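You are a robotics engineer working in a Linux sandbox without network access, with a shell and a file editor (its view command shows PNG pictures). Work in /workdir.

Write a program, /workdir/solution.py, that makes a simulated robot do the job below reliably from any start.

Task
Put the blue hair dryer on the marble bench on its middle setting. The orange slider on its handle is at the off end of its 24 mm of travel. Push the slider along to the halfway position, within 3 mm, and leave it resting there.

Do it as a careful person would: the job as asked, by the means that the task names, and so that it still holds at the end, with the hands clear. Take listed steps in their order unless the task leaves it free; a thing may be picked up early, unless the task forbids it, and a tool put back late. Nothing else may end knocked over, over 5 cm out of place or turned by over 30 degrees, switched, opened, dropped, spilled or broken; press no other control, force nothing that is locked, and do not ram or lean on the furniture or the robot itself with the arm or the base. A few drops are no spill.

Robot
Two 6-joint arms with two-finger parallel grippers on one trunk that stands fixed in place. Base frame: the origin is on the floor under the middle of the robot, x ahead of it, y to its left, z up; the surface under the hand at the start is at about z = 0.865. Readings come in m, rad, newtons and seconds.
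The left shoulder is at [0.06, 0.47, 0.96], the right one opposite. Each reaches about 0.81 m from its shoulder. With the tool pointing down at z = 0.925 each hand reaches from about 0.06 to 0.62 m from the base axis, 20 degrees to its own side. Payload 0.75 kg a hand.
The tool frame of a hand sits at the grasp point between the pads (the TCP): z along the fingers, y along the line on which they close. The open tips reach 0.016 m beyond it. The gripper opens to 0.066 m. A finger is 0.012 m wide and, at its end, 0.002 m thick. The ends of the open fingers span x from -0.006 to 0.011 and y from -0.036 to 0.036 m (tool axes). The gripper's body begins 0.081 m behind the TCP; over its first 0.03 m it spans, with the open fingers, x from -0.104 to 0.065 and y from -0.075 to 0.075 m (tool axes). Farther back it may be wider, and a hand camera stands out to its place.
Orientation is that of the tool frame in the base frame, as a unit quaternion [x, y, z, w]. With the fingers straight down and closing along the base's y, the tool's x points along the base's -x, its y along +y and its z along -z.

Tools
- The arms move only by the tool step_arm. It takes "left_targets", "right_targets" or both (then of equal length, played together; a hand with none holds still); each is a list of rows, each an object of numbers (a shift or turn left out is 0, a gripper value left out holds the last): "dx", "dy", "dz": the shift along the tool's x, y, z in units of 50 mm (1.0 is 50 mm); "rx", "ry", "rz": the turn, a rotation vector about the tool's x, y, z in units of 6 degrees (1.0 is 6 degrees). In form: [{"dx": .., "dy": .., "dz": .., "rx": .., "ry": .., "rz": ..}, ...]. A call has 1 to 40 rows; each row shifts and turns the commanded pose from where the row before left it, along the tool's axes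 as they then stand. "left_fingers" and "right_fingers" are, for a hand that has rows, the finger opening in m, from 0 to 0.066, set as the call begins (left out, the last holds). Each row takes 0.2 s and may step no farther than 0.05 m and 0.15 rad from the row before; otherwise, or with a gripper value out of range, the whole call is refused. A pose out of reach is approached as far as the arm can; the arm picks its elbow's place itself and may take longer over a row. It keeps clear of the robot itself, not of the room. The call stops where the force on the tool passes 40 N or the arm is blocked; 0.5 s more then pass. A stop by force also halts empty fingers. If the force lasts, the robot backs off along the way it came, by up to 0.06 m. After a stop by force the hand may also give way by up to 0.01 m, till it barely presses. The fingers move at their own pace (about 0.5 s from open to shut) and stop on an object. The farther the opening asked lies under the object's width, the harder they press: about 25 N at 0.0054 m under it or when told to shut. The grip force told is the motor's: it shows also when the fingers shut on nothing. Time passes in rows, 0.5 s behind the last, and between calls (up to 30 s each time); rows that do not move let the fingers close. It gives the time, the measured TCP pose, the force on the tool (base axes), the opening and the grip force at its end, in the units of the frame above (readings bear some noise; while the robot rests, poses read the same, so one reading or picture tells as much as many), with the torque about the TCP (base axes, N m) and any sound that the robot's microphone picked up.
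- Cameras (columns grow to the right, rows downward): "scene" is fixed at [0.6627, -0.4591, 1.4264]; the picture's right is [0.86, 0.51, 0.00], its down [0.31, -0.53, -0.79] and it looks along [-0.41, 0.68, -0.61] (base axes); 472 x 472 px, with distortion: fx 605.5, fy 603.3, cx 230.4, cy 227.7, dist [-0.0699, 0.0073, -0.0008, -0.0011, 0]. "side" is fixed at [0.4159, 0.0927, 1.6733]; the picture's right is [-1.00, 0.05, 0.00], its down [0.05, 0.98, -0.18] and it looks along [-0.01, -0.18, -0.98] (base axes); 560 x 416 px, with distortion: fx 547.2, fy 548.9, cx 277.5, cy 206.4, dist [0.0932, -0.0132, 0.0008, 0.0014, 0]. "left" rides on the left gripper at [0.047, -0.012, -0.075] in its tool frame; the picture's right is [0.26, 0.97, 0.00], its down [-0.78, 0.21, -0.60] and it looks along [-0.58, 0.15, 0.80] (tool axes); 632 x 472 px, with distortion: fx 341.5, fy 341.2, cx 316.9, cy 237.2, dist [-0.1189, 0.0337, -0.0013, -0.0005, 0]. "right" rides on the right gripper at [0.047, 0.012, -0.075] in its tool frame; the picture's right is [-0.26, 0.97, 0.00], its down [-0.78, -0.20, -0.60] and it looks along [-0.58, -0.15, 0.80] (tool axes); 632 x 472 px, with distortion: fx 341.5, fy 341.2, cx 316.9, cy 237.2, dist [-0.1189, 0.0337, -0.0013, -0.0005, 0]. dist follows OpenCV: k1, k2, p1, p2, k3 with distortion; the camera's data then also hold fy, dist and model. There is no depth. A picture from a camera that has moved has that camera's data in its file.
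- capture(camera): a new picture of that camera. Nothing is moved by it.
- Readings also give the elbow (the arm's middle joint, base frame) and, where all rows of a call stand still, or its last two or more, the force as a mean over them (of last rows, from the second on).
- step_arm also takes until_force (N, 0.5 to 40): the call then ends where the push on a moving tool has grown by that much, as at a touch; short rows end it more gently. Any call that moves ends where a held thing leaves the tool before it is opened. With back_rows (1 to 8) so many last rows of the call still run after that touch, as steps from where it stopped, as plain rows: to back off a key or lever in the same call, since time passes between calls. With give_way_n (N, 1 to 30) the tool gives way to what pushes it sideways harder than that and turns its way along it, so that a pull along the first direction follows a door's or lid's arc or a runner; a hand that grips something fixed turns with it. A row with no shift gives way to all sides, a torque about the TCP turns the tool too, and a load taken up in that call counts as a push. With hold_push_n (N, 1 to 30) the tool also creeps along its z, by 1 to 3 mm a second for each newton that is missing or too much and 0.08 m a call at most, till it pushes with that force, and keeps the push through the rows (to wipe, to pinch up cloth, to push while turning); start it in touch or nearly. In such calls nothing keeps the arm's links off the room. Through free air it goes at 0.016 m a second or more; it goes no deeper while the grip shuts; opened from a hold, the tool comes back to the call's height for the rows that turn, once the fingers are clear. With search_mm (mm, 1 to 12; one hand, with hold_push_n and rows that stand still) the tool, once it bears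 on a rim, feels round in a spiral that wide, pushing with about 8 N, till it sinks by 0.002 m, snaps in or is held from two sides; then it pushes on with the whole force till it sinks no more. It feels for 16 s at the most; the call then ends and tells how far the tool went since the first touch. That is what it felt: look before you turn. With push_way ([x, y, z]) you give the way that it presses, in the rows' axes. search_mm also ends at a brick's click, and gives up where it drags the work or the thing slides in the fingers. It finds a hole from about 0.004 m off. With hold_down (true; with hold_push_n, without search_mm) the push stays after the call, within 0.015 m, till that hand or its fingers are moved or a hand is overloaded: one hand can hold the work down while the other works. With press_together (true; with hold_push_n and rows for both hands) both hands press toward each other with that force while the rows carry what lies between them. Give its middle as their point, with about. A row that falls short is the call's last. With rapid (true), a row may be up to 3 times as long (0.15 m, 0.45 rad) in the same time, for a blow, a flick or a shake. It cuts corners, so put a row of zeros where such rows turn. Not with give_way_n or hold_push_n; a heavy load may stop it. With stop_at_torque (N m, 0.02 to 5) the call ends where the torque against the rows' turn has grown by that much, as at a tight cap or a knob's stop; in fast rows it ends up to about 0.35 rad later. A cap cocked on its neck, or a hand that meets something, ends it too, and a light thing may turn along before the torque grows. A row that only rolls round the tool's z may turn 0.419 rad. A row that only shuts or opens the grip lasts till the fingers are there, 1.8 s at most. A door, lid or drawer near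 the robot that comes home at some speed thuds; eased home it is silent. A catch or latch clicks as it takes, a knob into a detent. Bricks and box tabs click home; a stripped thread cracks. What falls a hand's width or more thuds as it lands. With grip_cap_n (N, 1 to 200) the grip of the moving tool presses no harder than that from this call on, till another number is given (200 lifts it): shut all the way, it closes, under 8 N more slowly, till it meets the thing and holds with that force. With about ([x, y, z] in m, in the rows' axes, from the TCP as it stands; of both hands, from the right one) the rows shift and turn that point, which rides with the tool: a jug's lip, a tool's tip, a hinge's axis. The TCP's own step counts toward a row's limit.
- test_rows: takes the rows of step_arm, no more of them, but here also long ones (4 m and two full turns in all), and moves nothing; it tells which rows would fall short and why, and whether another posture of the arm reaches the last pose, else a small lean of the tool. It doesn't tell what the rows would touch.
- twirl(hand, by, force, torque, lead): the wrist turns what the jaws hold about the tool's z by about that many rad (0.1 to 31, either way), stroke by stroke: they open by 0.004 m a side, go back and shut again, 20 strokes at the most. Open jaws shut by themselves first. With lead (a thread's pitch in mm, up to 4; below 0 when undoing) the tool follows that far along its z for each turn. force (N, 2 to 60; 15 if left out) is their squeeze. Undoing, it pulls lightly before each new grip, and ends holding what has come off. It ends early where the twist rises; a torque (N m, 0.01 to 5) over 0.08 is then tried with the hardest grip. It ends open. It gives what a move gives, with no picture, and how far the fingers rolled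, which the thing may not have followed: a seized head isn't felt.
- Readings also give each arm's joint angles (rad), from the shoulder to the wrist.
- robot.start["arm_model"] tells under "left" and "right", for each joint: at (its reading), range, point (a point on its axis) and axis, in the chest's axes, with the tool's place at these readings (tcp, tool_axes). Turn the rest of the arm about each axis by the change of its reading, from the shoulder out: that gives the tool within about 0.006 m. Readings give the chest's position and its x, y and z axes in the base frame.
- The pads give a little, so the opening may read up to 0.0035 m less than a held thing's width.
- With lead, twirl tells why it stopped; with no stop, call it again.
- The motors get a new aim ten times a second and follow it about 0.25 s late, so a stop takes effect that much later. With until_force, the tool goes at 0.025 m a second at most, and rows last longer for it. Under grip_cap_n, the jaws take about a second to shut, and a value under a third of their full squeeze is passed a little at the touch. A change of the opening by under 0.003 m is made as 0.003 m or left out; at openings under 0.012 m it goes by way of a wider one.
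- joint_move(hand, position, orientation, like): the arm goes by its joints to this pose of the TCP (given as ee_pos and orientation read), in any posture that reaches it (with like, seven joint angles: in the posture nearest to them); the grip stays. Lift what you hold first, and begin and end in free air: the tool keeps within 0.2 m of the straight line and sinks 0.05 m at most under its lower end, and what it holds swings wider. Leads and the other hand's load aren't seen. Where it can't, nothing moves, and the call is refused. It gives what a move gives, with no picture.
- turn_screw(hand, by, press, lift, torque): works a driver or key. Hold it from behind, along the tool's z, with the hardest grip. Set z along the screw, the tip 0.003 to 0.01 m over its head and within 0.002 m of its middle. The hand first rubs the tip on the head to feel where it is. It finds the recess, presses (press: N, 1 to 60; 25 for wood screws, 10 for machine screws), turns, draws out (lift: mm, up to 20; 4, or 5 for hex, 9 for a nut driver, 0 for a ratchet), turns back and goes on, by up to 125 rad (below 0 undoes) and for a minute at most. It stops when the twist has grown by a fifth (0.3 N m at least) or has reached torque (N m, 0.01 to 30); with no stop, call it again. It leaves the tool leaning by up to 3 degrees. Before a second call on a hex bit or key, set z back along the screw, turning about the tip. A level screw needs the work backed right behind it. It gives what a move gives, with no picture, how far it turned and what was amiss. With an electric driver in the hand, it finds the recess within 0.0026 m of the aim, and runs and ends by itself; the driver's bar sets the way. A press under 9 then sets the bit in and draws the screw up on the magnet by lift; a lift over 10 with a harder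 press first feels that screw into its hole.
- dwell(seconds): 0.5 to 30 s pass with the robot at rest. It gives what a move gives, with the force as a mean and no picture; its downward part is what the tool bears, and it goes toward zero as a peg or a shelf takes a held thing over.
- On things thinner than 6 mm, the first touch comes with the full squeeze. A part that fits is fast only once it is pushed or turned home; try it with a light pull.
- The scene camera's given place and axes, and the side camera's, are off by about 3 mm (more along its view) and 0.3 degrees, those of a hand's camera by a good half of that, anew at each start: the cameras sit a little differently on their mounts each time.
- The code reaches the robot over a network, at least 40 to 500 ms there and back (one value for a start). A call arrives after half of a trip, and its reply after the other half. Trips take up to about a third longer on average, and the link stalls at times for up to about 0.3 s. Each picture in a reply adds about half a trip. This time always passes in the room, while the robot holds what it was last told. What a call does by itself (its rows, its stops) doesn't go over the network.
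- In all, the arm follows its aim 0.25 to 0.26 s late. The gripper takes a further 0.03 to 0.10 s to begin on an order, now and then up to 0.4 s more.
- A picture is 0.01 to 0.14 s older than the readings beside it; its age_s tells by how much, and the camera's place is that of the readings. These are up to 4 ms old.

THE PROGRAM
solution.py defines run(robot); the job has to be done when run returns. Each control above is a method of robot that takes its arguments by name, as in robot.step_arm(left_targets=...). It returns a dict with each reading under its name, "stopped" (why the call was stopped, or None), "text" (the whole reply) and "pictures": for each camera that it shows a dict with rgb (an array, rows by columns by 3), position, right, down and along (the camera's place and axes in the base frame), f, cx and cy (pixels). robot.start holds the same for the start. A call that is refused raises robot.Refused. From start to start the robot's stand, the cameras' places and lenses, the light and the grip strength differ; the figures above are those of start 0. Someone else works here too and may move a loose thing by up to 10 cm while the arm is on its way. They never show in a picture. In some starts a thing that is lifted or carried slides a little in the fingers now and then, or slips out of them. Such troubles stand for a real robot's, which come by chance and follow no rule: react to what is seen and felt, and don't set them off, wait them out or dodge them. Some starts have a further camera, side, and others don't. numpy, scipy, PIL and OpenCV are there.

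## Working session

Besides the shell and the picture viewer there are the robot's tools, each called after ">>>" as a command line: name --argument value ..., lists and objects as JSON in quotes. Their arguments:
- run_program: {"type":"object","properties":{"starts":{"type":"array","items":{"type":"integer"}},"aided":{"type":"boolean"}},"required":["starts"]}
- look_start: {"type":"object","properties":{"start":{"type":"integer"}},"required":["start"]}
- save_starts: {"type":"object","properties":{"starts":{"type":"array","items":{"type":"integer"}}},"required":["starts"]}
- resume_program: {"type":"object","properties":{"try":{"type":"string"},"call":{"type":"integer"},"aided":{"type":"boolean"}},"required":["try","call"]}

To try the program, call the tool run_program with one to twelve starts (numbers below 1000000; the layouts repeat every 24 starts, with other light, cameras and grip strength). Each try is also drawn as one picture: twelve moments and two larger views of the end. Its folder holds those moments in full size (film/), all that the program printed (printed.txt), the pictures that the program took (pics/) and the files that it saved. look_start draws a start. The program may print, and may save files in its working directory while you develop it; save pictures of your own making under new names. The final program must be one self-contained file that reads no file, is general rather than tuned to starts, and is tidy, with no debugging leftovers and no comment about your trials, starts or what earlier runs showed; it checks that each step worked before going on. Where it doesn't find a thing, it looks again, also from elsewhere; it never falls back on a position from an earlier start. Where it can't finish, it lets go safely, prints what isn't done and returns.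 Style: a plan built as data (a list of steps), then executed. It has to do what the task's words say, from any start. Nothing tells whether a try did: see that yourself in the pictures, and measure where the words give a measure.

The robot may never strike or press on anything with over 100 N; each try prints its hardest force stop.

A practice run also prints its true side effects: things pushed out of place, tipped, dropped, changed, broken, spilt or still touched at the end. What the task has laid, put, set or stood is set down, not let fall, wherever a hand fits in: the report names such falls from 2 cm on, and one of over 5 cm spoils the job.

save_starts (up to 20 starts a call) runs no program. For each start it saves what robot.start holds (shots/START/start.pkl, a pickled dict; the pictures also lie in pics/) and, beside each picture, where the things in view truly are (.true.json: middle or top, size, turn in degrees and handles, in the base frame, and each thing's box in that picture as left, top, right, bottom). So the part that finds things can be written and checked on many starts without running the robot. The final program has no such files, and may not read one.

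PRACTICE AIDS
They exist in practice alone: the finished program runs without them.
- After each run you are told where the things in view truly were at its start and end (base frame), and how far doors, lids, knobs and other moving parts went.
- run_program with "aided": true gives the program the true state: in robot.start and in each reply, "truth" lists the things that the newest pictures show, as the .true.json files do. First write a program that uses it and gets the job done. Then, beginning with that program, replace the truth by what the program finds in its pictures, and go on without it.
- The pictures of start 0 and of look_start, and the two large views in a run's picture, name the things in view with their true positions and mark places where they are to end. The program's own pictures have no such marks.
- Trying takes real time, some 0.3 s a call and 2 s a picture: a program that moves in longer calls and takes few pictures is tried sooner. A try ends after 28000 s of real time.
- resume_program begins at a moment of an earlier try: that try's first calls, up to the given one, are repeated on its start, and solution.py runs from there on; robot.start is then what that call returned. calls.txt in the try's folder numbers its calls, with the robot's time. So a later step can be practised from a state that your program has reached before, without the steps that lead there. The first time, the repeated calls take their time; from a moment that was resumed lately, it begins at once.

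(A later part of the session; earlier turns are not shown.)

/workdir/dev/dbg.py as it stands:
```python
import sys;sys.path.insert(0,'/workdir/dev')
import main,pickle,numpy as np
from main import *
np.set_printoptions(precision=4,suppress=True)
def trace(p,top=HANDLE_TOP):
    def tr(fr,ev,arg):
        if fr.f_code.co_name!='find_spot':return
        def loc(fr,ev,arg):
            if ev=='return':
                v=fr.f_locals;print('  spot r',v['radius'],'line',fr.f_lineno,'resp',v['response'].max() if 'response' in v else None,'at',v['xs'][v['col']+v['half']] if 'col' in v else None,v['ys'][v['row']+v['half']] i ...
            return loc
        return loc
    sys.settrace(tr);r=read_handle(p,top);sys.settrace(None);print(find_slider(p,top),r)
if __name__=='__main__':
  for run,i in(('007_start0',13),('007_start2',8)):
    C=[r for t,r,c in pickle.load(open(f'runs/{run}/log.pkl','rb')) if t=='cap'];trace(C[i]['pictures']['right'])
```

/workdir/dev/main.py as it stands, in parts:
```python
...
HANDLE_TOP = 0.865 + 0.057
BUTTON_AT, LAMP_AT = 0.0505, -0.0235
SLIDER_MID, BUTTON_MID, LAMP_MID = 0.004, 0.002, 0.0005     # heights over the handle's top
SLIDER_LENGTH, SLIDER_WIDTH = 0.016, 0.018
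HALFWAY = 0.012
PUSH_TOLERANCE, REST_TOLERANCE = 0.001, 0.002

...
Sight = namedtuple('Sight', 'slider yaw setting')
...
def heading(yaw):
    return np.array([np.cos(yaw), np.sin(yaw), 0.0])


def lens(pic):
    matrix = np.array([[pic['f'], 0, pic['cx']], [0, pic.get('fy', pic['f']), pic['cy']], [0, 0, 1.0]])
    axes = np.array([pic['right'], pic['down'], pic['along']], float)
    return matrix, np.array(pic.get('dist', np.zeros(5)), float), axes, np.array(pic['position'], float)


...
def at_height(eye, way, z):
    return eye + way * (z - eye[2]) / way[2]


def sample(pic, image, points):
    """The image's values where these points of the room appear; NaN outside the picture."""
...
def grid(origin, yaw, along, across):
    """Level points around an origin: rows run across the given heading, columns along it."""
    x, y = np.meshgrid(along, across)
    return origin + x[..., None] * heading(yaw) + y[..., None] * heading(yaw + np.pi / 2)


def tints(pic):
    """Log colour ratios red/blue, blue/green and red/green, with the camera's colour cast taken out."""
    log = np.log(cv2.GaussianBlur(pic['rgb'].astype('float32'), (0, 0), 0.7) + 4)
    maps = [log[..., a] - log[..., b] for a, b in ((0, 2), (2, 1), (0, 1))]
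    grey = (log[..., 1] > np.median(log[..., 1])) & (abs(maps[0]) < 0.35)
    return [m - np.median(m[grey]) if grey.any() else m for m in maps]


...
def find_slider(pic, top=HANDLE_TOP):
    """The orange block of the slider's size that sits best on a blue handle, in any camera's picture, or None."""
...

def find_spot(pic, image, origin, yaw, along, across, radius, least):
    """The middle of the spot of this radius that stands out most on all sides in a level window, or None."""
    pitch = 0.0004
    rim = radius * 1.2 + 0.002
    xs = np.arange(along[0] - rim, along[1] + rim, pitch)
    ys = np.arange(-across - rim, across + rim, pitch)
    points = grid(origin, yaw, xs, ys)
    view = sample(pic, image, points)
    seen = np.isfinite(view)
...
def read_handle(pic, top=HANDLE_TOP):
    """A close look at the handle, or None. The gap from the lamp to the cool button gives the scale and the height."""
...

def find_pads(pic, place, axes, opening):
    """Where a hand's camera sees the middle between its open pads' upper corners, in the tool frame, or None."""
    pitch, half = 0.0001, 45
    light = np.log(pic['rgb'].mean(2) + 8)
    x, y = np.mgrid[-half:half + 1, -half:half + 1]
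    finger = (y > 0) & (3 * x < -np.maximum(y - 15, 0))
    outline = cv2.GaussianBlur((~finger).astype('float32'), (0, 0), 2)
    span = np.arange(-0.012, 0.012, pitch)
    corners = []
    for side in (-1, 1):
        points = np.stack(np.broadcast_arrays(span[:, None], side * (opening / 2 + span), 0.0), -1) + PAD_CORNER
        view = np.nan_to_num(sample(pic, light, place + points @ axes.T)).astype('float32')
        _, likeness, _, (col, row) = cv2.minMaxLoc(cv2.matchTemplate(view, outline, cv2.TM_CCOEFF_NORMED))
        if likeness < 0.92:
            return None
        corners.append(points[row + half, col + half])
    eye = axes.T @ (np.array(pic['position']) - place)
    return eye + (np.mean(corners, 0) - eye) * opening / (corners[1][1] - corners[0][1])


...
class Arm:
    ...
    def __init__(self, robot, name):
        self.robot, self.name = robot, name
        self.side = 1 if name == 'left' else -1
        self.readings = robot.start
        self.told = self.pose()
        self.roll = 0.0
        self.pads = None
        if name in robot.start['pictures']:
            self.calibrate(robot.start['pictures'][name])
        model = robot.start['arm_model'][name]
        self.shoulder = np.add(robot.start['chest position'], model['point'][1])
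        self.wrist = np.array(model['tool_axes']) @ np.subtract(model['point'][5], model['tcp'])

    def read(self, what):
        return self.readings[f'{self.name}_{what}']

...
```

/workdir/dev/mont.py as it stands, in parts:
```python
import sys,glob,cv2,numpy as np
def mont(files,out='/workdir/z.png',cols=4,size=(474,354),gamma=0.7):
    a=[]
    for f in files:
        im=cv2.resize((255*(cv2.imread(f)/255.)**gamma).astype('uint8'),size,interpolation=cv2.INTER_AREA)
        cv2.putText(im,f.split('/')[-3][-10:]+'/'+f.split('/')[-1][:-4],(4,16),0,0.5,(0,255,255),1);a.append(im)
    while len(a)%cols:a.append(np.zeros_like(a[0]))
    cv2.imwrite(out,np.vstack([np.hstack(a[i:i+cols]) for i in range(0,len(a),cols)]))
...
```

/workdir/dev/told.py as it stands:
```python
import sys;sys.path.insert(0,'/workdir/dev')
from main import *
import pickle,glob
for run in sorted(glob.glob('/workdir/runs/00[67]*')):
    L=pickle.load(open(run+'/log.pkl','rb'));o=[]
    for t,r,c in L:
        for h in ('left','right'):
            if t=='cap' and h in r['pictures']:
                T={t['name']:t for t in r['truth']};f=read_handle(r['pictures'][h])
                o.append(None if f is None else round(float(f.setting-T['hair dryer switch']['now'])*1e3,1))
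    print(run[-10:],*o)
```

>>> run_program --starts '[0,1,2]' --aided true

```text
start 0: the program ran to its end; ended at 34 s after 29 calls; force stops 0; side effects: none; picture: runs/009_start0/film.png
truly, at the start (base frame, m): hair dryer switch middle [0.523, -0.025, 0.926], slid to 0.0 (shut 0.0, open 0.024); hair dryer cool button middle [0.574, -0.025, 0.924], slid to -0.0 (shut 0.0, open 0.003); hot towel cabinet switch middle [0.628, 0.075, 0.93], turned to -0.0 degrees (shut 0.0, open 18.0); hair straightener switch middle [0.539, -0.337, 0.903], turned to -0.0 degrees (shut 0.0, open 18.0); white flannel middle [0.556, 0.297, 0.868], its own corners [[0.478, 0.381, 0.868], [0.473, 0.224, 0.869], [0.63, 0.217, 0.87], [0.635, 0.373, 0.869]], 100% lying open; hot towel cabinet door middle [0.64, 0.239, 0.974], turned to 0.0 degrees (shut 0.0, open 105.0); hair dryer middle [0.573, -0.06, 0.907], turned -90.0 degrees; hair straightener middle [0.54, -0.445, 0.882], turned -90.0 degrees; hair straightener jaw middle [0.54, -0.495, 0.905], turned to -0.0 degrees (shut 0.0, open 10.0); heated roller set switch middle [0.719, -0.262, 0.909], turned to -0.0 degrees (shut 0.0, open 18.0); wax disc middle [0.655, -0.4, 0.886], turned -90.0 degrees; hot towel cabinet middle [0.761, 0.21, 0.97], turned -90.0 degrees; wax disc middle [0.655, -0.4, 0.872], turned -90.0 degrees
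truly, at the end (base frame, m): hair dryer switch middle [0.537, -0.023, 0.926], slid to 0.012 (shut 0.0, open 0.024); hair dryer cool button middle [0.576, -0.023, 0.924], slid to -0.0 (shut 0.0, open 0.003); hair dryer middle [0.574, -0.058, 0.907], turned -90.0 degrees; hair straightener switch middle [0.539, -0.337, 0.903], turned to -0.0 degrees (shut 0.0, open 18.0); hot towel cabinet switch middle [0.628, 0.075, 0.93], turned to -0.0 degrees (shut 0.0, open 18.0); white flannel middle [0.556, 0.297, 0.868], its own corners [[0.478, 0.381, 0.868], [0.473, 0.224, 0.869], [0.63, 0.217, 0.87], [0.635, 0.373, 0.869]], 100% lying open; hot towel cabinet door middle [0.64, 0.239, 0.974], turned to 0.0 degrees (shut 0.0, open 105.0); hair straightener middle [0.54, -0.445, 0.882], turned -90.0 degrees; heated roller set switch middle [0.719, -0.262, 0.909], turned to -0.0 degrees (shut 0.0, open 18.0); heated roller middle [0.772, -0.096, 0.939], turned -90.0 degrees; heated roller middle [0.772, -0.138, 0.939], turned -10.0 degrees; heated roller middle [0.772, -0.18, 0.939], turned 70.0 degrees; hair dryer cord middle [0.758, -0.018, 0.888]; heated roller middle [0.772, -0.222, 0.939], turned 150.0 degrees; heated roller set lid middle [0.799, -0.18, 0.983], turned to -0.0 degrees (shut 0.0, open 98.0); wax disc middle [0.655, -0.4, 0.886], turned -90.0 degrees
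truly, parts that move: hair dryer switch slides from 0 (shut) to 24 (open) mm: 0 at the start, 0 to 12 on the way, 12 at the end; hair dryer cool button slides from 0 (shut) to 3 (open) mm: -0 at the start, -0 to -0 on the way, -0 at the end; hot towel cabinet switch turns from 0 (shut) to 18 (open) degrees: -0 at the start, -0 to -0 on the way, -0 at the end; hair straightener switch turns from 0 (shut) to 18 (open) degrees: -0 at the start, -0 to -0 on the way, -0 at the end; hot towel cabinet door turns from 0 (shut) to 105 (open) degrees: 0 at the start, 0 to 0 on the way, 0 at the end; hair straightener jaw turns from 0 (shut) to 10 (open) degrees: -0 at the start, -0 to -0 on the way, -0 at the end; heated roller set switch turns from 0 (shut) to 18 (open) degrees: -0 at the start, -0 to -0 on the way, -0 at the end; heated roller set lid turns from 0 (shut) to 98 (open) degrees: -0 at the start, -0 to -0 on the way, -0 at the end
The slider rests at 11.8 mm of its 24 mm: the middle setting.

start 1: the program ran to its end; ended at 35 s after 29 calls; force stops 0; side effects: none; picture: runs/009_start1/film.png
truly, at the start (base frame, m): hair dryer switch middle [0.523, 0.025, 0.926], slid to 0.0 (shut 0.0, open 0.024); hair straightener switch middle [0.539, -0.287, 0.903], turned to -0.0 degrees (shut 0.0, open 18.0); hair dryer cool button middle [0.574, 0.025, 0.924], slid to -0.0 (shut 0.0, open 0.003); hot towel cabinet switch middle [0.628, 0.125, 0.93], turned to -0.0 degrees (shut 0.0, open 18.0); hair straightener middle [0.54, -0.395, 0.882], turned -90.0 degrees; hair dryer middle [0.573, -0.01, 0.907], turned -90.0 degrees; hot towel cabinet door middle [0.64, 0.289, 0.974], turned to 0.0 degrees (shut 0.0, open 105.0); white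 flannel middle [0.556, 0.347, 0.868], its own corners [[0.478, 0.431, 0.868], [0.473, 0.274, 0.869], [0.63, 0.267, 0.87], [0.635, 0.423, 0.869]], 100% lying open; hair straightener jaw middle [0.54, -0.445, 0.905], turned to -0.0 degrees (shut 0.0, open 10.0); heated roller set switch middle [0.719, -0.212, 0.909], turned to -0.0 degrees (shut 0.0, open 18.0); wax disc middle [0.655, -0.35, 0.886], turned -90.0 degrees; wax disc middle [0.655, -0.35, 0.872], turned -90.0 degrees
truly, at the end (base frame, m): hair dryer switch middle [0.535, 0.026, 0.926], slid to 0.0119 (shut 0.0, open 0.024); hair dryer cool button middle [0.574, 0.026, 0.924], slid to -0.0 (shut 0.0, open 0.003); hot towel cabinet switch middle [0.628, 0.125, 0.93], turned to -0.0 degrees (shut 0.0, open 18.0); hair dryer middle [0.573, -0.009, 0.907], turned -90.0 degrees; hot towel cabinet door middle [0.64, 0.289, 0.974], turned to 0.0 degrees (shut 0.0, open 105.0); hair straightener switch middle [0.539, -0.287, 0.903], turned to -0.0 degrees (shut 0.0, open 18.0); hair straightener middle [0.54, -0.395, 0.882], turned -90.0 degrees; white flannel middle [0.556, 0.347, 0.868], its own corners [[0.478, 0.431, 0.868], [0.473, 0.274, 0.869], [0.63, 0.267, 0.87], [0.635, 0.423, 0.869]], 100% lying open; hair straightener jaw middle [0.54, -0.445, 0.905], turned to -0.0 degrees (shut 0.0, open 10.0); hot towel cabinet middle [0.761, 0.26, 0.97], turned -90.0 degrees; hair dryer cord middle [0.758, 0.031, 0.888]; heated roller middle [0.772, -0.046, 0.939], turned -90.0 degrees; hair tools drawer middle [0.42, -0.45, 0.712], slid to 0.0 (shut 0.0, open 0.368); wax disc middle [0.655, -0.35, 0.886], turned -90.0 degrees; heated roller middle [0.772, -0.088, 0.939], turned -10.0 degrees; wax disc middle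 [0.655, -0.35, 0.872], turned -90.0 degrees
truly, parts that move: hair dryer switch slides from 0 (shut) to 24 (open) mm: 0 at the start, 0 to 11.9 on the way, 11.9 at the end; hair straightener switch turns from 0 (shut) to 18 (open) degrees: -0 at the start, -0 to -0 on the way, -0 at the end; hair dryer cool button slides from 0 (shut) to 3 (open) mm: -0 at the start, -0 to -0 on the way, -0 at the end; hot towel cabinet switch turns from 0 (shut) to 18 (open) degrees: -0 at the start, -0 to -0 on the way, -0 at the end; hot towel cabinet door turns from 0 (shut) to 105 (open) degrees: 0 at the start, 0 to 0 on the way, 0 at the end; hair straightener jaw turns from 0 (shut) to 10 (open) degrees: -0 at the start, -0 to -0 on the way, -0 at the end; heated roller set switch turns from 0 (shut) to 18 (open) degrees: -0 at the start, -0 to -0 on the way, -0 at the end; heated roller set lid turns from 0 (shut) to 98 (open) degrees: -0 at the start, -0 to -0 on the way, -0 at the end
The slider rests at 11.5 mm of its 24 mm: the middle setting.

start 2: the program ran to its end; ended at 109 s after 92 calls; force stops 0; side effects: none; picture: runs/009_start2/film.png
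truly, at the start (base frame, m): hair dryer switch middle [0.573, -0.025, 0.926], slid to 0.0 (shut 0.0, open 0.024); hair straightener switch middle [0.589, -0.337, 0.903], turned to -0.0 degrees (shut 0.0, open 18.0); hair dryer cool button middle [0.624, -0.025, 0.924], slid to -0.0 (shut 0.0, open 0.003); hair straightener middle [0.59, -0.445, 0.882], turned -90.0 degrees; hair dryer middle [0.623, -0.06, 0.907], turned -90.0 degrees; hair straightener jaw middle [0.59, -0.495, 0.905], turned to -0.0 degrees (shut 0.0, open 10.0); wax disc middle [0.705, -0.4, 0.886], turned -90.0 degrees; heated roller set switch middle [0.769, -0.262, 0.909], turned to -0.0 degrees (shut 0.0, open 18.0); wax disc middle [0.705, -0.4, 0.872], turned -90.0 degrees; hot towel cabinet switch middle [0.678, 0.075, 0.93], turned to -0.0 degrees (shut 0.0, open 18.0); wax disc middle [0.705, -0.447, 0.872], turned -90.0 degrees; white flannel middle [0.606, 0.297, 0.868], its own corners [[0.528, 0.381, 0.868], [0.523, 0.224, 0.869], [0.68, 0.217, 0.87], [0.685, 0.373, 0.869]], 100% lying open
truly, at the end (base frame, m): hair dryer switch middle [0.592, -0.019, 0.926], slid to 0.0119 (shut 0.0, open 0.024); hair dryer cool button middle [0.631, -0.02, 0.924], slid to -0.0 (shut 0.0, open 0.003); hair dryer middle [0.629, -0.055, 0.907], turned -91.0 degrees; hair straightener switch middle [0.589, -0.337, 0.903], turned to -0.0 degrees (shut 0.0, open 18.0); hot towel cabinet switch middle [0.678, 0.075, 0.93], turned to -0.0 degrees (shut 0.0, open 18.0); white flannel middle [0.606, 0.297, 0.868], its own corners [[0.528, 0.381, 0.868], [0.523, 0.224, 0.869], [0.68, 0.217, 0.87], [0.685, 0.373, 0.869]], 100% lying open; hair straightener middle [0.59, -0.445, 0.882], turned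 -90.0 degrees; hot towel cabinet door middle [0.69, 0.239, 0.974], turned to 0.0 degrees (shut 0.0, open 105.0); heated roller set switch middle [0.769, -0.262, 0.909], turned to -0.0 degrees (shut 0.0, open 18.0)
truly, parts that move: hair dryer switch slides from 0 (shut) to 24 (open) mm: 0 at the start, 0 to 11.9 on the way, 11.9 at the end; hair straightener switch turns from 0 (shut) to 18 (open) degrees: -0 at the start, -0 to -0 on the way, -0 at the end; hair dryer cool button slides from 0 (shut) to 3 (open) mm: -0 at the start, -0 to -0 on the way, -0 at the end; hair straightener jaw turns from 0 (shut) to 10 (open) degrees: -0 at the start, -0 to -0 on the way, -0 at the end; heated roller set switch turns from 0 (shut) to 18 (open) degrees: -0 at the start, -0 to -0 on the way, -0 at the end; hot towel cabinet switch turns from 0 (shut) to 18 (open) degrees: -0 at the start, -0 to -0 on the way, -0 at the end; hot towel cabinet door turns from 0 (shut) to 105 (open) degrees: 0 at the start, 0 to 0 on the way, 0 at the end; heated roller set lid turns from 0 (shut) to 98 (open) degrees: -0 at the start, -0 to -0 on the way, -0 at the end
Could not grip the slider: the slider is not between the fingers.
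Could not lower the fingers beside the slider: the fingers do not settle beside the slider.
Could not grip the slider: the slider is not between the fingers.
The slider rests at 11.6 mm of its 24 mm: the middle setting.
```

```bash
cd /workdir; cut -c1-190 runs/009_start0/out.txt | tail -n +6; echo; cut -c1-190 runs/009_start2/out.txt
```

```text
10 r [ 379.2 -100.4 1072.3] F [-1 -2  0] w66.1   TRUE 0.0 [0.573, -0.06] -90.0 
12 r [470.9 -27.5 997.9] F [ -8 -13   0] w50.0   TRUE 0.0 [0.573, -0.06] -90.0 | err [-2.1 -2.6  2.9] rel [-38.9  -2.4  63.7] see 0.3 yaw 1.9 
14 r [490.4 -22.6 967.7] F [2 5 6] w50.0   TRUE 0.0 [0.573, -0.06] -90.0 | err [-1.6  0.9  8.4] rel [-20.    3.5  32.6] see 0.4 yaw 1.7 
15 r [503.6 -26.2 944.5] F [1 4 5] w50.0   TRUE 0.0 [0.573, -0.06] -90.0 | err [-1.4  0.9  6.8] rel [-6.9 -0.2  9.4] see 0.3 yaw 1.8 
17 r [509.5 -27.7 934.2] F [-15 -18   1] w50.0   TRUE 0.0 [0.573, -0.06] -90.0 | err [-2.4 -0.8  2.9] rel [-1.1 -1.6 -0.9] see 0.3 yaw 2.0 
18 r [513.6 -24.8 934.1] F [-14 -20  -1] w50.0   TRUE 0.0 [0.573, -0.06] -90.0 | err [-2.4  0.5  3.1] rel [ 2.8  1.6 -0.9] see 0.3 yaw 1.8 
20 r [513.5 -24.6 933.8] F [-10 -15   0] w17.1   TRUE 0.1 [0.573, -0.059] -90.0 
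22 r [521.8 -23.4 932.7] F [ 2  6 20] w16.8   TRUE 6.4 [0.574, -0.058] -91.0 | err [ 5.8  1.9 37. ] rel [ 2.7 -1.4 -1.4] see 7.0 yaw 0.9 
23 r [522.3 -23.5 932.7] F [-7 -7 17] w16.8   TRUE 7.0 [0.574, -0.058] -91.0 | err [ 3.8  1.7 37. ] rel [ 2.7 -1.6 -1.3] see 7.5 yaw 0.9 
24 r [524.8 -23.4 932.7] F [ -9 -12  16] w16.8   TRUE 9.6 [0.574, -0.058] -91.0 | err [ 4.   1.8 37. ] rel [ 2.7 -1.6 -1.4] see 10.0 yaw 1.0 
25 r [526.7 -23.5 932.8] F [-11 -14  15] w16.8 click  TRUE 11.6 [0.574, -0.058] -91.0 | err [ 4.9  1.7 37.1] rel [ 2.5 -1.4 -1.3] see 12.0 yaw 1.0 
27 r [527.2 -23.5 933.5] F [-15 -21   0] w16.8   TRUE 12.0 [0.574, -0.058] -90.0 
29 r [527.2 -23.5 933.6] F [-1 -1 -1] w50.0   TRUE 12.0 [0.574, -0.058] -90.0 
32 r [513.6 -25.3 990.8] F [-1 -2 -8] w50.0   TRUE 12.0 [0.574, -0.058] -90.0 | err [ -0.5  -1.1 -23.9] rel [-10.3  -1.9  54.8] see 11.8 yaw 1.6 
34 r [ 380.8  -96.  1061.5] F [10 16  4] w66.1   TRUE 12.0 [0.574, -0.058] -90.0 

pads [array([ 9.2, -1.9, 18.6]), array([ 8. ,  0.8, 15.7])]

2 l [ 271.7  297.2 1090.1] F [ 8 -8  5] w65.9   TRUE 0.0 [0.623, -0.06] -90.0 
4 r [ 377.8 -104.6 1071.1] F [ -9 -15  -7] w65.9   TRUE 0.0 [0.623, -0.06] -90.0 
7 r [ 378.6 -101.2 1072.2] F [ -5 -11  -4] w65.9   TRUE 0.0 [0.623, -0.06] -90.0 
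11 r [ 378.3  -99.8 1072. ] F [1 4 5] w65.9   TRUE 0.0 [0.623, -0.06] -90.0 
13 r [512.3 -30.5 997.4] F [-12 -17  -1] w49.9   TRUE 0.0 [0.623, -0.06] -90.0 | err [-3.9 -1.5  0.1] rel [-42.8 -13.1  64.4] see 0.4 yaw -0.6 
15 r [537.9 -15.  961.9] F [-14 -18   0] w49.9   TRUE 0.0 [0.623, -0.06] -90.0 | err [-1.1  0.5  1. ] rel [-17.8   4.5  29.9] see 0.4 yaw -0.4 
17 r [548.5 -19.2 948.2] F [-2 -1  3] w49.9   TRUE 0.0 [0.623, -0.06] -90.0 | err [-1.3  0.8  6.2] rel [-9.7  1.  19.6] see 1.5 yaw -0.5 
19 r [557.7 -22.1 927. ] F [-15 -18   1] w49.9   TRUE 0.0 [0.623, -0.06] -90.0 | err [-1.8 -1.1  1.6] rel [-0.3 -0.3 -2.7] see 1.3 yaw -0.9 
20 r [562.3 -20.8 928.4] F [-18 -24  -1] w49.9   TRUE 0.0 [0.623, -0.06] -90.0 | err [-0.4 -0.1  1.5] rel [ 4.4  0.7 -0.9] see 1.2 yaw -0.6 
23 r [562.5 -20.9 928.5] F [-12 -17   1] w39.7   TRUE 0.0 [0.623, -0.059] -90.0 
24 r [562.5 -20.9 928.5] F [ -8 -12   1] w39.7   TRUE 0.0 [0.623, -0.059] -90.0 
26 r [562.7 -21.  928.6] F [-12 -15   1] w49.6   TRUE 0.0 [0.623, -0.059] -90.0 
28 r [548.6 -20.4 985.7] F [-2 -4 -8] w49.6   TRUE 0.0 [0.623, -0.059] -90.0 
30 r [ 381.2  -97.2 1060.9] F [10 17  5] w65.6   TRUE 0.0 [0.623, -0.059] -90.0 
32 r [ 380.4  -97.7 1060.3] F [11 16  4] w65.6   TRUE 0.0 [0.623, -0.059] -90.0 
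34 r [512.8 -27.8 997.6] F [-13 -20  -2] w49.6   TRUE 0.0 [0.623, -0.059] -90.0 | err [-3.5 -0.1  0.3] rel [-42.4 -11.8  63.9] see 0.4 yaw -0.9 
36 r [536.9 -15.9 961.7] F [-12 -16  -1] w49.6   TRUE 0.0 [0.623, -0.059] -90.0 | err [-1.7 -0.5  0.3] rel [-19.    2.6  29.2] see 0.4 yaw -0.8 
38 r [547.8 -18.  943.5] F [-10 -12   2] w49.6   TRUE 0.0 [0.623, -0.059] -90.0 | err [-2.8 -0.1  0.3] rel [-10.5   1.8  14.2] see 1.4 yaw -0.7 
40 r [557.9 -20.9 931.4] F [-16 -21   0] w49.6   TRUE 0.0 [0.623, -0.059] -90.0 | err [-3.3 -1.2 -0.6] rel [-0.6 -0.5  1.9] see 1.3 yaw -1.0 
41 r [562.1 -20.6 930.2] F [-18 -22  -1] w49.6   TRUE 0.0 [0.623, -0.059] -90.0 | err [-2.7 -1.4  1.3] rel [ 4.1 -0.3  0.2] see 1.2 yaw -1.0 
43 r [562.3 -20.2 930.3] F [-10 -12   2] w49.6   TRUE 0.0 [0.623, -0.059] -90.0 | err [-1.4 -1.3  2.8] rel [ 4.2 -0.   0.6] see 1.2 yaw -1.0 
44 r [562.7 -19.7 930.3] F [4 6 5] w49.6   TRUE 0.0 [0.623, -0.059] -90.0 | err [ 0.2 -0.8  4.6] rel [4.9 0.6 0.5] see 1.2 yaw -0.9 
46 r [561.7 -20.9 925. ] F [6 9 5] w49.6   TRUE 0.0 [0.623, -0.059] -90.0 | err [ 1.  -1.3  1. ] rel [ 3.7 -0.  -4.7] see 1.3 yaw -1.1 
48 r [561.4 -20.9 924.2] F [5 7 3] w49.6   TRUE 0.0 [0.623, -0.059] -90.0 
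50 r [545.5 -19.9 983.9] F [ 2  1 -9] w49.6   TRUE 0.0 [0.623, -0.059] -90.0 
53 r [ 383.5  -98.  1061.7] F [11 17  5] w65.6   TRUE 0.0 [0.623, -0.059] -90.0 
54 r [ 382.3  -99.  1061.4] F [10 16  3] w65.6   TRUE 0.0 [0.623, -0.059] -90.0 
56 r [511.8 -28.2 997.6] F [-13 -19  -2] w49.6   TRUE 0.0 [0.623, -0.059] -90.0 | err [-4.6 -0.6  0.3] rel [-43.2 -12.2  64.2] see 0.5 yaw -1.0 
58 r [536.9 -16.2 962.3] F [-16 -22   0] w49.6   TRUE 0.0 [0.623, -0.059] -90.0 | err [-2.6 -1.4  1.2] rel [-19.3   2.1  30. ] see 0.4 yaw -0.8 
60 r [547.4 -17.6 944. ] F [-15 -22   0] w49.6   TRUE 0.0 [0.623, -0.059] -90.0 | err [-4.4 -0.7  1.9] rel [-11.    2.4  15.1] see 1.5 yaw -0.8 
62 r [559.8 -20.3 930.2] F [-14 -18   0] w49.6   TRUE 0.0 [0.623, -0.059] -90.0 | err [-3.  -1.   0.2] rel [1.8 0.3 0.3] see 1.2 yaw -1.0 
64 r [560.3 -20.2 929.1] F [-15 -18   0] w49.6   TRUE 0.0 [0.623, -0.059] -90.0 | err [-3.7 -0.6  0.6] rel [ 2.2  0.6 -1. ] see 1.2 yaw -1.0 
66 r [560.7 -18.9 929.6] F [-10 -12   2] w28.8   TRUE 0.2 [0.623, -0.062] -89.0 
67 r [561.1 -18.5 929.9] F [-18 -24   0] w28.8   TRUE 0.3 [0.623, -0.061] -89.0 
69 r [561.6 -18.3 929.9] F [-12 -15   2] w49.6   TRUE 0.2 [0.623, -0.061] -89.0 
72 r [549.4 -17.8 986.9] F [-1 -2 -8] w49.6   TRUE 0.2 [0.623, -0.061] -89.0 
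74 r [ 380.8  -96.7 1062.2] F [ 8 12  1] w65.6   TRUE 0.2 [0.623, -0.061] -89.0 
75 r [ 380.1  -97.1 1062.4] F [6 7 0] w65.6   TRUE 0.2 [0.623, -0.061] -89.0 
77 r [514.  -31.8 999.5] F [-15 -20  -2] w49.6   TRUE 0.2 [0.623, -0.061] -89.0 | err [-3.4 -1.3  1.2] rel [-42.2 -13.2  64.3] see 0.4 yaw -0.1 
80 r [537.2 -16.6 963.3] F [-17 -22  -3] w49.6   TRUE 0.2 [0.623, -0.061] -89.0 | err [-2.4  0.7  1.3] rel [-19.4   4.6  28.8] see 0.6 yaw -0.0 
82 r [550.  -21.2 949.1] F [-7 -9  2] w49.6   TRUE 0.2 [0.623, -0.061] -89.0 | err [-2.   0.7  4.8] rel [-6.8  1.1 14.3] see 0.5 yaw 0.0 
83 r [556.5 -23.  933.6] F [-17 -22   0] w49.6   TRUE 0.2 [0.623, -0.061] -89.0 | err [-2.3  0.   0.7] rel [-0.8  0.3 -1. ] see 0.4 yaw 0.0 
85 r [560.4 -24.1 933.2] F [-18 -22   0] w49.6   TRUE 0.2 [0.623, -0.061] -89.0 | err [-2.2 -0.7  0.4] rel [ 3.2 -0.8 -1.7] see 0.4 yaw -0.0 
87 r [560.5 -23.2 933.7] F [-11 -12   2] w17.0   TRUE 0.2 [0.623, -0.061] -89.0 
90 r [565.7 -19.9 932.3] F [ 0  4 18] w17.0   TRUE 0.6 [0.627, -0.058] -90.0 | err [ 3.1  3.5 34. ] rel [ 3.5 -2.4 -0.9] see 1.6 yaw -0.2 
91 r [566.7 -19.3 932.4] F [-18 -20  13] w17.0   TRUE 0.6 [0.628, -0.057] -90.0 | err [ 1.6  4.1 34.1] rel [ 2.  -2.9  2. ] see 2.4 yaw -0.5 
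92 r [568.2 -18.7 932.2] F [-18 -21  13] w17.0   TRUE 0.6 [0.629, -0.056] -90.0 | err [ 0.6  4.7 33.9] rel [ 2.  -3.2  1.9] see 2.3 yaw -0.3 
93 r [570.4 -17.6 932. ] F [-18 -19  13] w17.0   TRUE 0.6 [0.631, -0.055] -90.0 | err [ 0.3  5.8 33.7] rel [ 2.5 -2.9  2. ] see 2.4 yaw -0.4 
95 r [571.3 -17.4 932.3] F [-19 -18  13] w17.0   TRUE 1.5 [0.631, -0.055] -90.0 | err [-1.3  6.  34. ] rel [ 1.6 -2.7  1.8] see 3.9 yaw -0.5 
96 r [575.  -17.7 932.3] F [-15 -17  12] w17.0   TRUE 5.3 [0.631, -0.055] -90.0 | err [-0.1  5.7 34. ] rel [ 1.7 -3.2  1.5] see 7.8 yaw -0.5 
97 r [578.4 -17.6 932.3] F [-14 -15  12] w17.0   TRUE 8.6 [0.631, -0.055] -90.0 | err [ 1.2  5.9 34. ] rel [ 2.  -2.9  1.3] see 10.7 yaw -0.3 
98 r [580.6 -17.7 932.5] F [-12 -16  12] w17.0 click  TRUE 10.8 [0.631, -0.055] -90.0 | err [ 2.4  5.8 34.2] rel [ 3.8 -2.1 -1.3] see 11.7 yaw -0.2 
101 r [582.1 -16.9 934.3] F [-20 -26   1] w17.3   TRUE 11.7 [0.631, -0.055] -90.0 
103 r [582.1 -18.6 932.3] F [-19 -25  -1] w50.2   TRUE 11.8 [0.629, -0.054] -92.0 
106 r [ 566.4  -18.3 1018.7] F [-13 -19  -4] w50.2   TRUE 11.9 [0.629, -0.055] -91.0 | err [-1.4 -1.4  1.6] rel [-13. -11.  79.] see 11.6 yaw -0.9 
108 r [ 383.4  -98.  1060.5] F [10 16  5] w65.9   TRUE 11.9 [0.629, -0.055] -91.0 
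```

```bash
cd /workdir; cat > dev/spots.py <<'E'
import sys;sys.path.insert(0,'/workdir/dev')
import main,pickle,numpy as np
from main import *
def sights(run):
    L=pickle.load(open(f'/workdir/runs/{run}/log.pkl','rb'));o=[]
    for i,(n,k,r) in enumerate(L):
        if n=='sight':
            c=L[i-1][2];o.append((c['pictures'][k['hand']],k,{t['name']:t for t in c.get('truth') or []}))
    return o
def draw(p,top):
    marks=[];fs=main.find_spot
    def spy(*a):
        r=fs(*a);marks.append((r,a[6]));return r
    main.find_spot=spy;s=read_handle(p,top);main.find_spot=fs
    g=find_slider(p,top);w,v,_=tints(p);yaw=s.yaw if s else g.yaw
    P=grid(g.slider,yaw,np.arange(-300,450)*.00016,np.arange(-110,110)*.00016)
    rgb=np.stack([np.nan_to_num(sample(p,p['rgb'][...,k].astype(float),P)) for k in(2,1,0)],-1)
    rgb=255*(rgb/255)**.7
    vi=np.repeat(np.clip((np.nan_to_num(sample(p,v,P))+.1)/.9,0,1)[...,None]*255,3,2)
    out=[]
    for im in(rgb,vi):
        im=im.astype('uint8').copy()
        for m,r in marks:
            if m is not None:
                d=m-g.slider;cv2.circle(im,(int(d@heading(yaw)/.00016+300),int(d@heading(yaw+np.pi/2)/.00016+110)),int(r/.00016),(0,0,255),1)
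        out.append(im)
    cv2.putText(out[0],'none' if s is None else '%.1f z%.1f'%(s.setting*1e3,s.slider[2]*1e3),(3,16),0,.6,(0,255,255),1)
    return np.hstack(out)
if __name__=='__main__':
    S=sights(sys.argv[1])
    cv2.imwrite('/workdir/z.png',np.vstack([draw(S[int(i)][0],S[int(i)][1]['top']) for i in sys.argv[2:]]))
E
python3 dev/spots.py 009_start2 1 2 4 22 23 24
```

```text
(no output)
```

View /workdir/z.png

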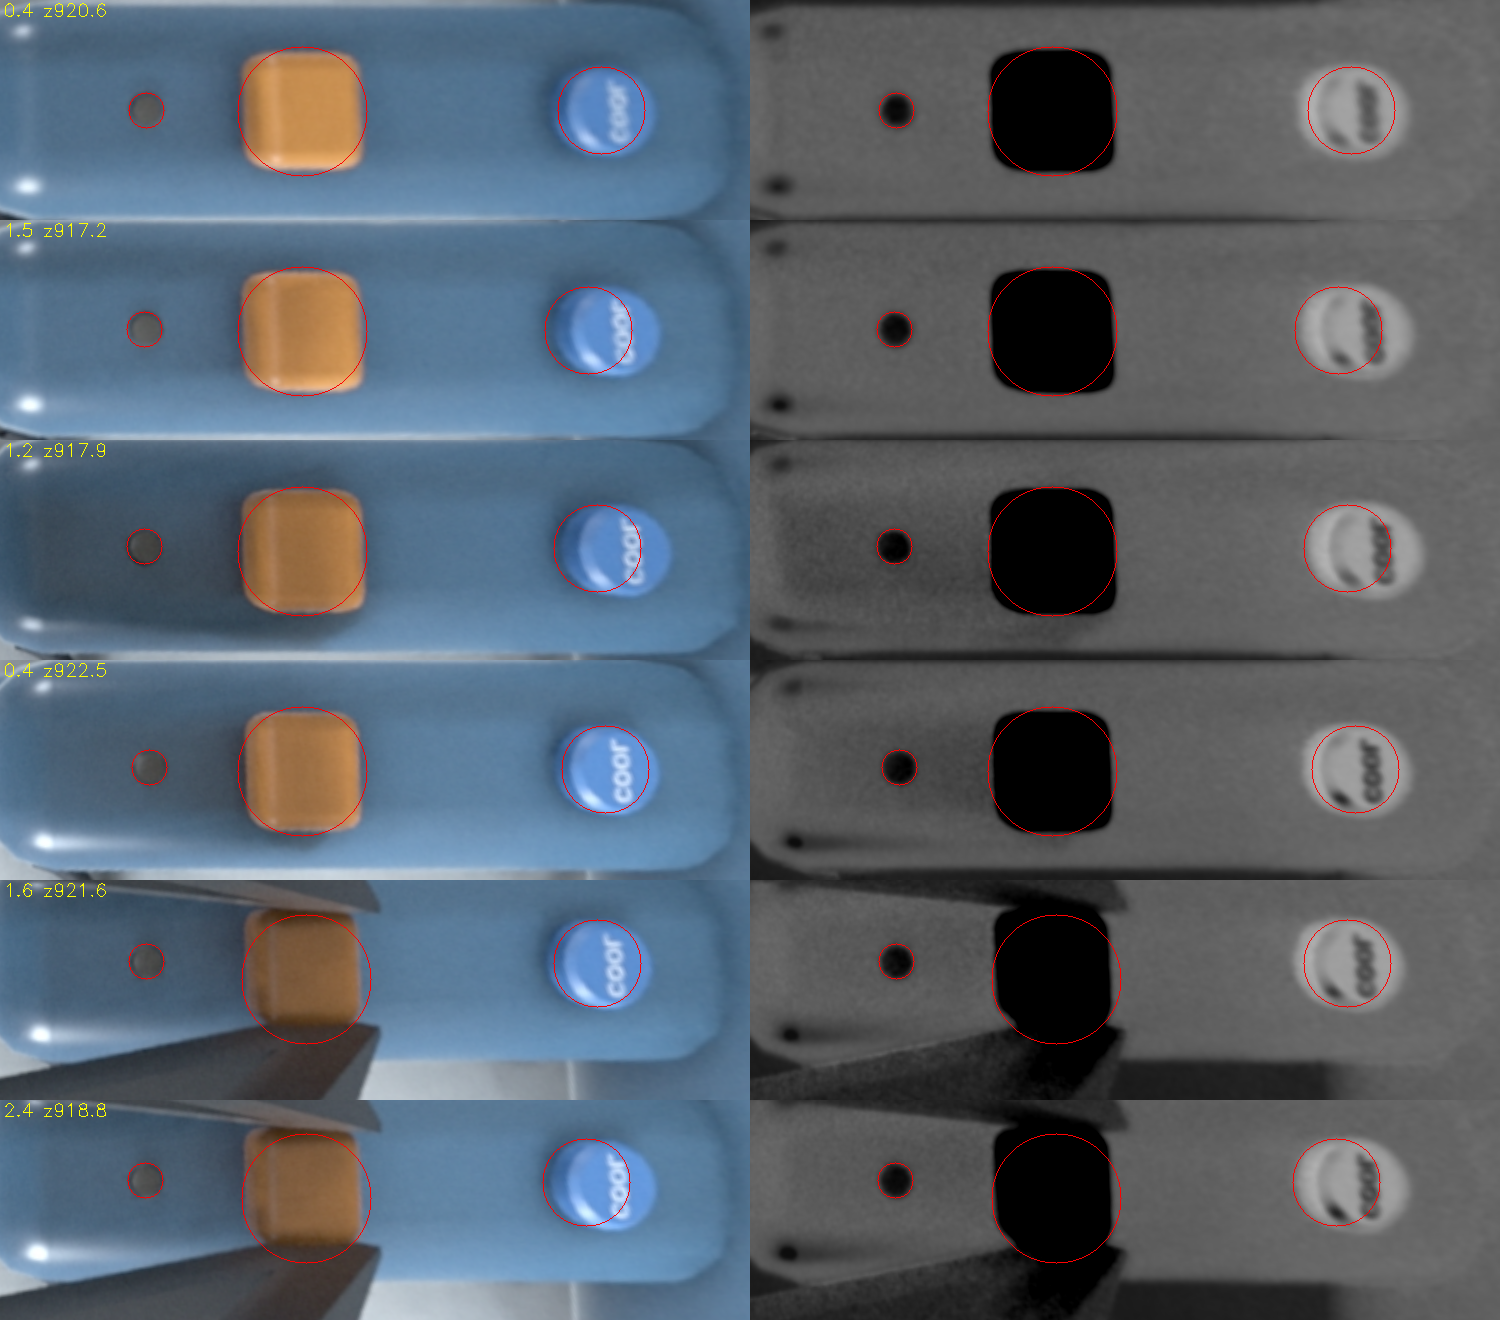

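```bash
cd /workdir; python3 - <<'E'
s=open('dev/main.py').read()
a=s.index("def find_spot(");b=s.index("def find_pads(")
s=s[:a]+'''def find_spot(pic, image, origin, yaw, along, across, radius):
    """The middle of the round spot of this radius that stands out most on all sides in a level window, or None."""
    pitch = radius / 20
    rim = radius * 1.25 + 0.002
    points = grid(origin, yaw, np.arange(along[0] - rim, along[1] + rim, pitch),
                  np.arange(-across - rim, across + rim, pitch))
    view = sample(pic, image, points)
    seen = np.isfinite(view)
    if seen.mean() < 0.5:
        return None
    view = np.where(seen, view, np.nanmedian(view)).astype('float32')
    half = int(rim / pitch)
    y, x = np.mgrid[-half:half + 1, -half:half + 1] * pitch
    inner, outer = np.hypot(x, y) < radius, (np.hypot(x, y) > radius * 1.25) & (np.hypot(x, y) < rim)
    sides = [outer & side for side in (x > abs(y), -x > abs(y), y > abs(x), -y > abs(x))]
    response = np.min([cv2.matchTemplate(view, (inner / inner.sum() - side / side.sum()).astype('float32'),
                                         cv2.TM_CCORR) for side in sides], axis=0)
    row, col = np.unravel_index(np.argmax(response), response.shape)
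    if response[row, col] < 0.04:
        return None
    window = view[row:row + 2 * half + 1, col:col + 2 * half + 1]
    above = ndimage.binary_opening(view > (np.percentile(window[inner], 70) + np.median(window[outer])) / 2,
                                   iterations=2)
    middle = points[row + half, col + half]
    for _ in range(3):
        parts = np.argwhere(above & (np.linalg.norm(points - middle, axis=-1) < 1.45 * radius))
        if len(parts) < 0.2 * inner.sum():
            return None
        # The outline bridges lettering and glints.
        outline = cv2.convexHull(parts[:, ::-1].astype('int32'))
        spot = cv2.fillConvexPoly(np.zeros(view.shape, 'uint8'), outline, 1) > 0
        middle = points[spot].mean(0)
    whole = seen[ndimage.binary_dilation(spot, iterations=2)].all()
    return middle if whole and 0.4 < spot.sum() / inner.sum() < 1.7 else None


def centre_slider(pic, warm, slider, yaw):
    """Halfway between the slider's two ends, measured along its middle, clear of the fingers; or None."""
    along = np.arange(-0.015, 0.015, 0.0001)
    profile = sample(pic, warm, grid(slider, yaw, along, np.linspace(-0.003, 0.003, 7))).mean(0)
    if not np.isfinite(profile).all():
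        return None
    ends = along[profile > (np.median(profile[abs(along) < 0.005]) + profile.min()) / 2]
    if not len(ends) or not 0.8 < np.ptp(ends) / SLIDER_LENGTH < 1.6:
        return None
    return slider + (ends[0] + ends[-1]) / 2 * heading(yaw)


def read_marks(pic, top):
    """Where the slider, the cool button and the lamp appear on the level of the slider's middle, or None."""
    guess = find_slider(pic, top)
    if guess is None:
        return None
    warm, violet, _ = tints(pic)
    button = find_spot(pic, violet, guess.slider, guess.yaw, (0.021, 0.062), 0.018, BUTTON_RADIUS)
    if button is None:
        return None
    yaw, gap = bearing(button - guess.slider), np.linalg.norm(button - guess.slider)
    lamp = find_spot(pic, -violet, guess.slider, yaw, (gap - 0.088, min(gap - 0.062, -0.0175)), 0.006, LAMP_RADIUS)
    if lamp is None:
        return None
    yaw = bearing(button - lamp)
    on_line = lamp + (guess.slider - lamp) @ heading(yaw) * heading(yaw)
    slider = centre_slider(pic, warm, on_line, yaw)
    if slider is None or np.linalg.norm(slider - guess.slider) > 0.005:
        return None
    return slider, button, lamp


def read_handle(pic, top=HANDLE_TOP):
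    """A close look at the handle, or None. The gap from the lamp to the cool button gives the scale and the height."""
    marks = read_marks(pic, top)
    if marks is None:
        return None
    eye = np.array(pic['position'], float)
    for _ in range(4):
        slider, button, lamp = (at_height(eye, mark - eye, top + height)
                                for mark, height in zip(marks, (SLIDER_MID, BUTTON_MID, LAMP_MID)))
        top = eye[2] - (eye[2] - top) * (BUTTON_AT - LAMP_AT) / np.linalg.norm((button - lamp)[:2])
    yaw = bearing(button - lamp)
    setting = (slider - lamp) @ heading(yaw) + LAMP_AT
    return Sight(slider, yaw, setting) if -0.003 < setting < 2 * HALFWAY + 0.003 else None


'''+s[b:]
s=s.replace('''def lens(pic):''','''def bearing(way):
    return np.arctan2(way[1], way[0])


def lens(pic):''')
s=s.replace("SLIDER_LENGTH, SLIDER_WIDTH = 0.016, 0.018\n","SLIDER_LENGTH, SLIDER_WIDTH = 0.016, 0.018\nBUTTON_RADIUS, LAMP_RADIUS = 0.008, 0.003\n")
open('dev/main.py','w').write(s)
E
cat > dev/tread.py <<'E'
import sys;sys.path.insert(0,'/workdir/dev')
from spots import *
import glob,time
from multiprocessing import Pool
def one(run):
    cv2.setNumThreads(1)
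    o=[]
    for i,(p,k,T) in enumerate(sights(run)):
        m=read_marks(p,k['top']);s=read_handle(p,k['top'])
        o.append(dict(run=run,i=i,marks=m,s=s and tuple(s),eye=np.array(p['position']),k=k,now=T.get('hair dryer switch',{}).get('now'),T={n:T[n]['centre'] for n in('hair dryer switch','hair dryer cool button') if n in T}))
    return o
if __name__=='__main__':
    runs=[r.split('/')[-1] for a in sys.argv[1:] for r in sorted(glob.glob(f'/workdir/runs/{a}*'))]
    R=Pool(4).map(one,runs);pickle.dump(R,open('/workdir/dev/reads.pkl','wb'))
    for o in R:
        print(o[0]['run'],'set err',*['None' if x['s'] is None else '%.1f'%((x['s'][2]-(x['now'] or 0))*1e3) for x in o])
        print('      z',*['None' if x['s'] is None else '%.1f'%(x['s'][0][2]*1e3-900) for x in o])
E
nproc; time python3 dev/tread.py 009; python3 dev/told.py
```

```text
2
009_start0 set err 0.2 0.2 0.2 0.3 0.2 0.3 0.2 None None -0.1
      z 25.3 26.1 26.2 26.0 26.1 25.5 25.6 None None 26.7
009_start1 set err -0.0 -0.1 -0.1 -0.2 -0.3 -0.2 -0.3 -0.3 -0.4 -0.4
      z 29.8 28.9 28.0 27.6 27.8 26.9 27.0 26.9 26.9 28.9
009_start2 set err 0.3 0.3 0.3 0.3 0.3 0.3 0.4 0.4 0.2 0.2 0.3 0.2 0.4 0.4 0.4 0.4 0.2 0.2 0.2 0.3 0.2 0.1 0.0 0.3 0.2 0.2 0.3 0.2 0.3 None None -0.3
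      z 21.7 20.8 21.4 21.3 21.4 22.2 21.0 21.3 21.5 21.8 21.7 21.9 21.3 21.8 21.0 21.2 21.6 21.7 22.9 22.0 22.3 22.2 22.5 21.6 21.8 22.1 21.8 22.3 22.4 None None 27.4
006_start0 None 0.0 -0.2 0.0
006_start1 None -0.4 -0.4 -0.2
006_start2 None -0.2 -0.2 -0.1
006_start3 None -0.7 -1.0 -0.9
006_start4 None -0.0 -0.2 -0.0
006_start5 None -0.4 -0.5 -0.4
007_start0 -0.1 -0.1 0.0 0.0 0.1 None None None None None 6.8 None None 5.5 None None 5.6 None None None None None -1.5 -0.2 -0.3
007_start2 -0.2 -0.2 -0.1 -0.1 0.1 0.1 0.2 0.3 0.3 0.2 0.2 0.2 0.2 0.3 0.2 0.2 0.3 0.2 0.1 0.1 0.1 0.2 0.2 0.1 0.1 7.4 7.1 6.2 6.2 None -0.1 -0.3
real	0m5.785s
user	0m7.658s
sys	0m0.701s
```

```bash
cd /workdir; python3 - <<'E'
import sys;sys.path.insert(0,'/workdir/dev')
from dbg import *
from spots import sights
for run,i in(('007_start0',5),('007_start0',13),('007_start2',26)):
    C=[r for t,r,c in pickle.load(open(f'runs/{run}/log.pkl','rb')) if t=='cap'];trace(C[i]['pictures']['right'])
S=sights('009_start0');trace(S[7][0],S[7][1]['top']);trace(S[8][0],S[8][1]['top'])
E
```

```text
Traceback (most recent call last):
  File "<stdin>", line 5, in <module>
  File "/workdir/dev/dbg.py", line 13, in trace
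    sys.settrace(tr);r=read_handle(p,top);sys.settrace(None);print(find_slider(p,top),r)
                       ~~~~~~~~~~~^^^^^^^
  File "/workdir/dev/main.py", line 224, in read_handle
    marks = read_marks(pic, top)
  File "/workdir/dev/main.py", line 207, in read_marks
    button = find_spot(pic, violet, guess.slider, guess.yaw, (0.021, 0.062), 0.018, BUTTON_RADIUS)
  File "/workdir/dev/main.py", line 186, in find_spot
    return middle if whole and 0.4 < spot.sum() / inner.sum() < 1.7 else None
  File "/workdir/dev/dbg.py", line 10, in loc
    v=fr.f_locals;print('  spot r',v['radius'],'line',fr.f_lineno,'resp',v['response'].max() if 'response' in v else None,'at',v['xs'][v['col']+v['half']] if 'col' in v else None,v['ys'][v['row']+v['half']] if 'col' in v else None,'area',v['spot'].sum()*.0004**2/np.pi/v['radius']**2 if 'spot' in v else None,arg)
                                                                                                                               ~^^^^^^
KeyError: "local variable ''xs'' is not defined"
```

```bash
cd /workdir; cat > dev/dbg.py <<'E'
import sys;sys.path.insert(0,'/workdir/dev')
import main,pickle,numpy as np
from main import *
np.set_printoptions(precision=4,suppress=True)
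def trace(p,top=HANDLE_TOP):
    def tr(fr,ev,arg):
        if fr.f_code.co_name not in('find_spot','centre_slider'):return
        def loc(fr,ev,arg):
            if ev=='return':
                v=fr.f_locals
                if 'radius' in v:print('  spot r',v['radius'],'line',fr.f_lineno,'resp',v['response'].max() if 'response' in v else None,'area',v['spot'].sum()/v['inner'].sum() if 'spot' in v else None,v.get('middle'),arg is not None)
                else:print('  slider',v['ends'][[0,-1]] if 'ends' in v else None,arg)
            return loc
        return loc
    sys.settrace(tr);r=read_handle(p,top);sys.settrace(None);g=find_slider(p,top);print(g and (g.slider,round(np.degrees(g.yaw))),r)
E
python3 - <<'E'
import sys;sys.path.insert(0,'/workdir/dev')
from dbg import *
from spots import sights,draw
ims=[]
for run,i in(('007_start0',5),('007_start0',13),('007_start2',26)):
    C=[r for t,r,c in pickle.load(open(f'runs/{run}/log.pkl','rb')) if t=='cap'];trace(C[i]['pictures']['right']);ims.append(draw(C[i]['pictures']['right'],HANDLE_TOP))
S=sights('009_start0');trace(S[7][0],S[7][1]['top']);ims.append(draw(S[7][0],S[7][1]['top']))
cv2.imwrite('z.png',np.vstack(ims))
E
```

```text
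  spot r 0.008 line 186 resp 0.14185825 area 1.0176706827309236 [ 0.5693 -0.0253  0.926 ] True
  spot r 0.003 line 186 resp 0.11081507 area 0.7751004016064257 [ 0.4968 -0.028   0.926 ] True
  slider [-0.0093  0.0081] [ 0.5209 -0.0271  0.926 ]
(array([ 0.5214, -0.0221,  0.926 ]), 9) None
  spot r 0.008 line 186 resp 0.14154842 area 0.9670682730923694 [ 0.5703 -0.0256  0.926 ] True
  spot r 0.003 line 186 resp 0.06536443 area 1.6875502008032128 [ 0.4858 -0.016   0.926 ] True
  slider [-0.0089  0.0083] [ 0.5337 -0.0214  0.926 ]
(array([ 0.534 , -0.0217,  0.926 ]), 9) Sight(slider=array([ 0.5284, -0.0244,  0.9406]), yaw=np.float64(-0.11753142021132858), setting=np.float64(0.017884558353125635))
  spot r 0.008 line 186 resp 0.1225194 area 0.9855421686746988 [ 0.6459 -0.0138  0.926 ] True
  spot r 0.003 line 186 resp 0.056950666 area 1.6618473895582329 [0.5611 0.0003 0.926 ] True
  slider [-0.0079  0.0085] [ 0.6078 -0.0075  0.926 ]
(array([ 0.6073, -0.0085,  0.926 ]), 9) Sight(slider=array([ 0.6016, -0.0109,  0.9412]), yaw=np.float64(-0.17041498195733895), setting=np.float64(0.016591077092729785))
  spot r 0.008 line 186 resp 0.1437537 area 1.0168674698795181 [ 0.5716 -0.0235  0.9255] True
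  spot r 0.003 line 186 resp 0.041017946 area 1.7445783132530122 [ 0.4853 -0.0133  0.9255] False
(array([ 0.5324, -0.0196,  0.9255]), 9) None
```

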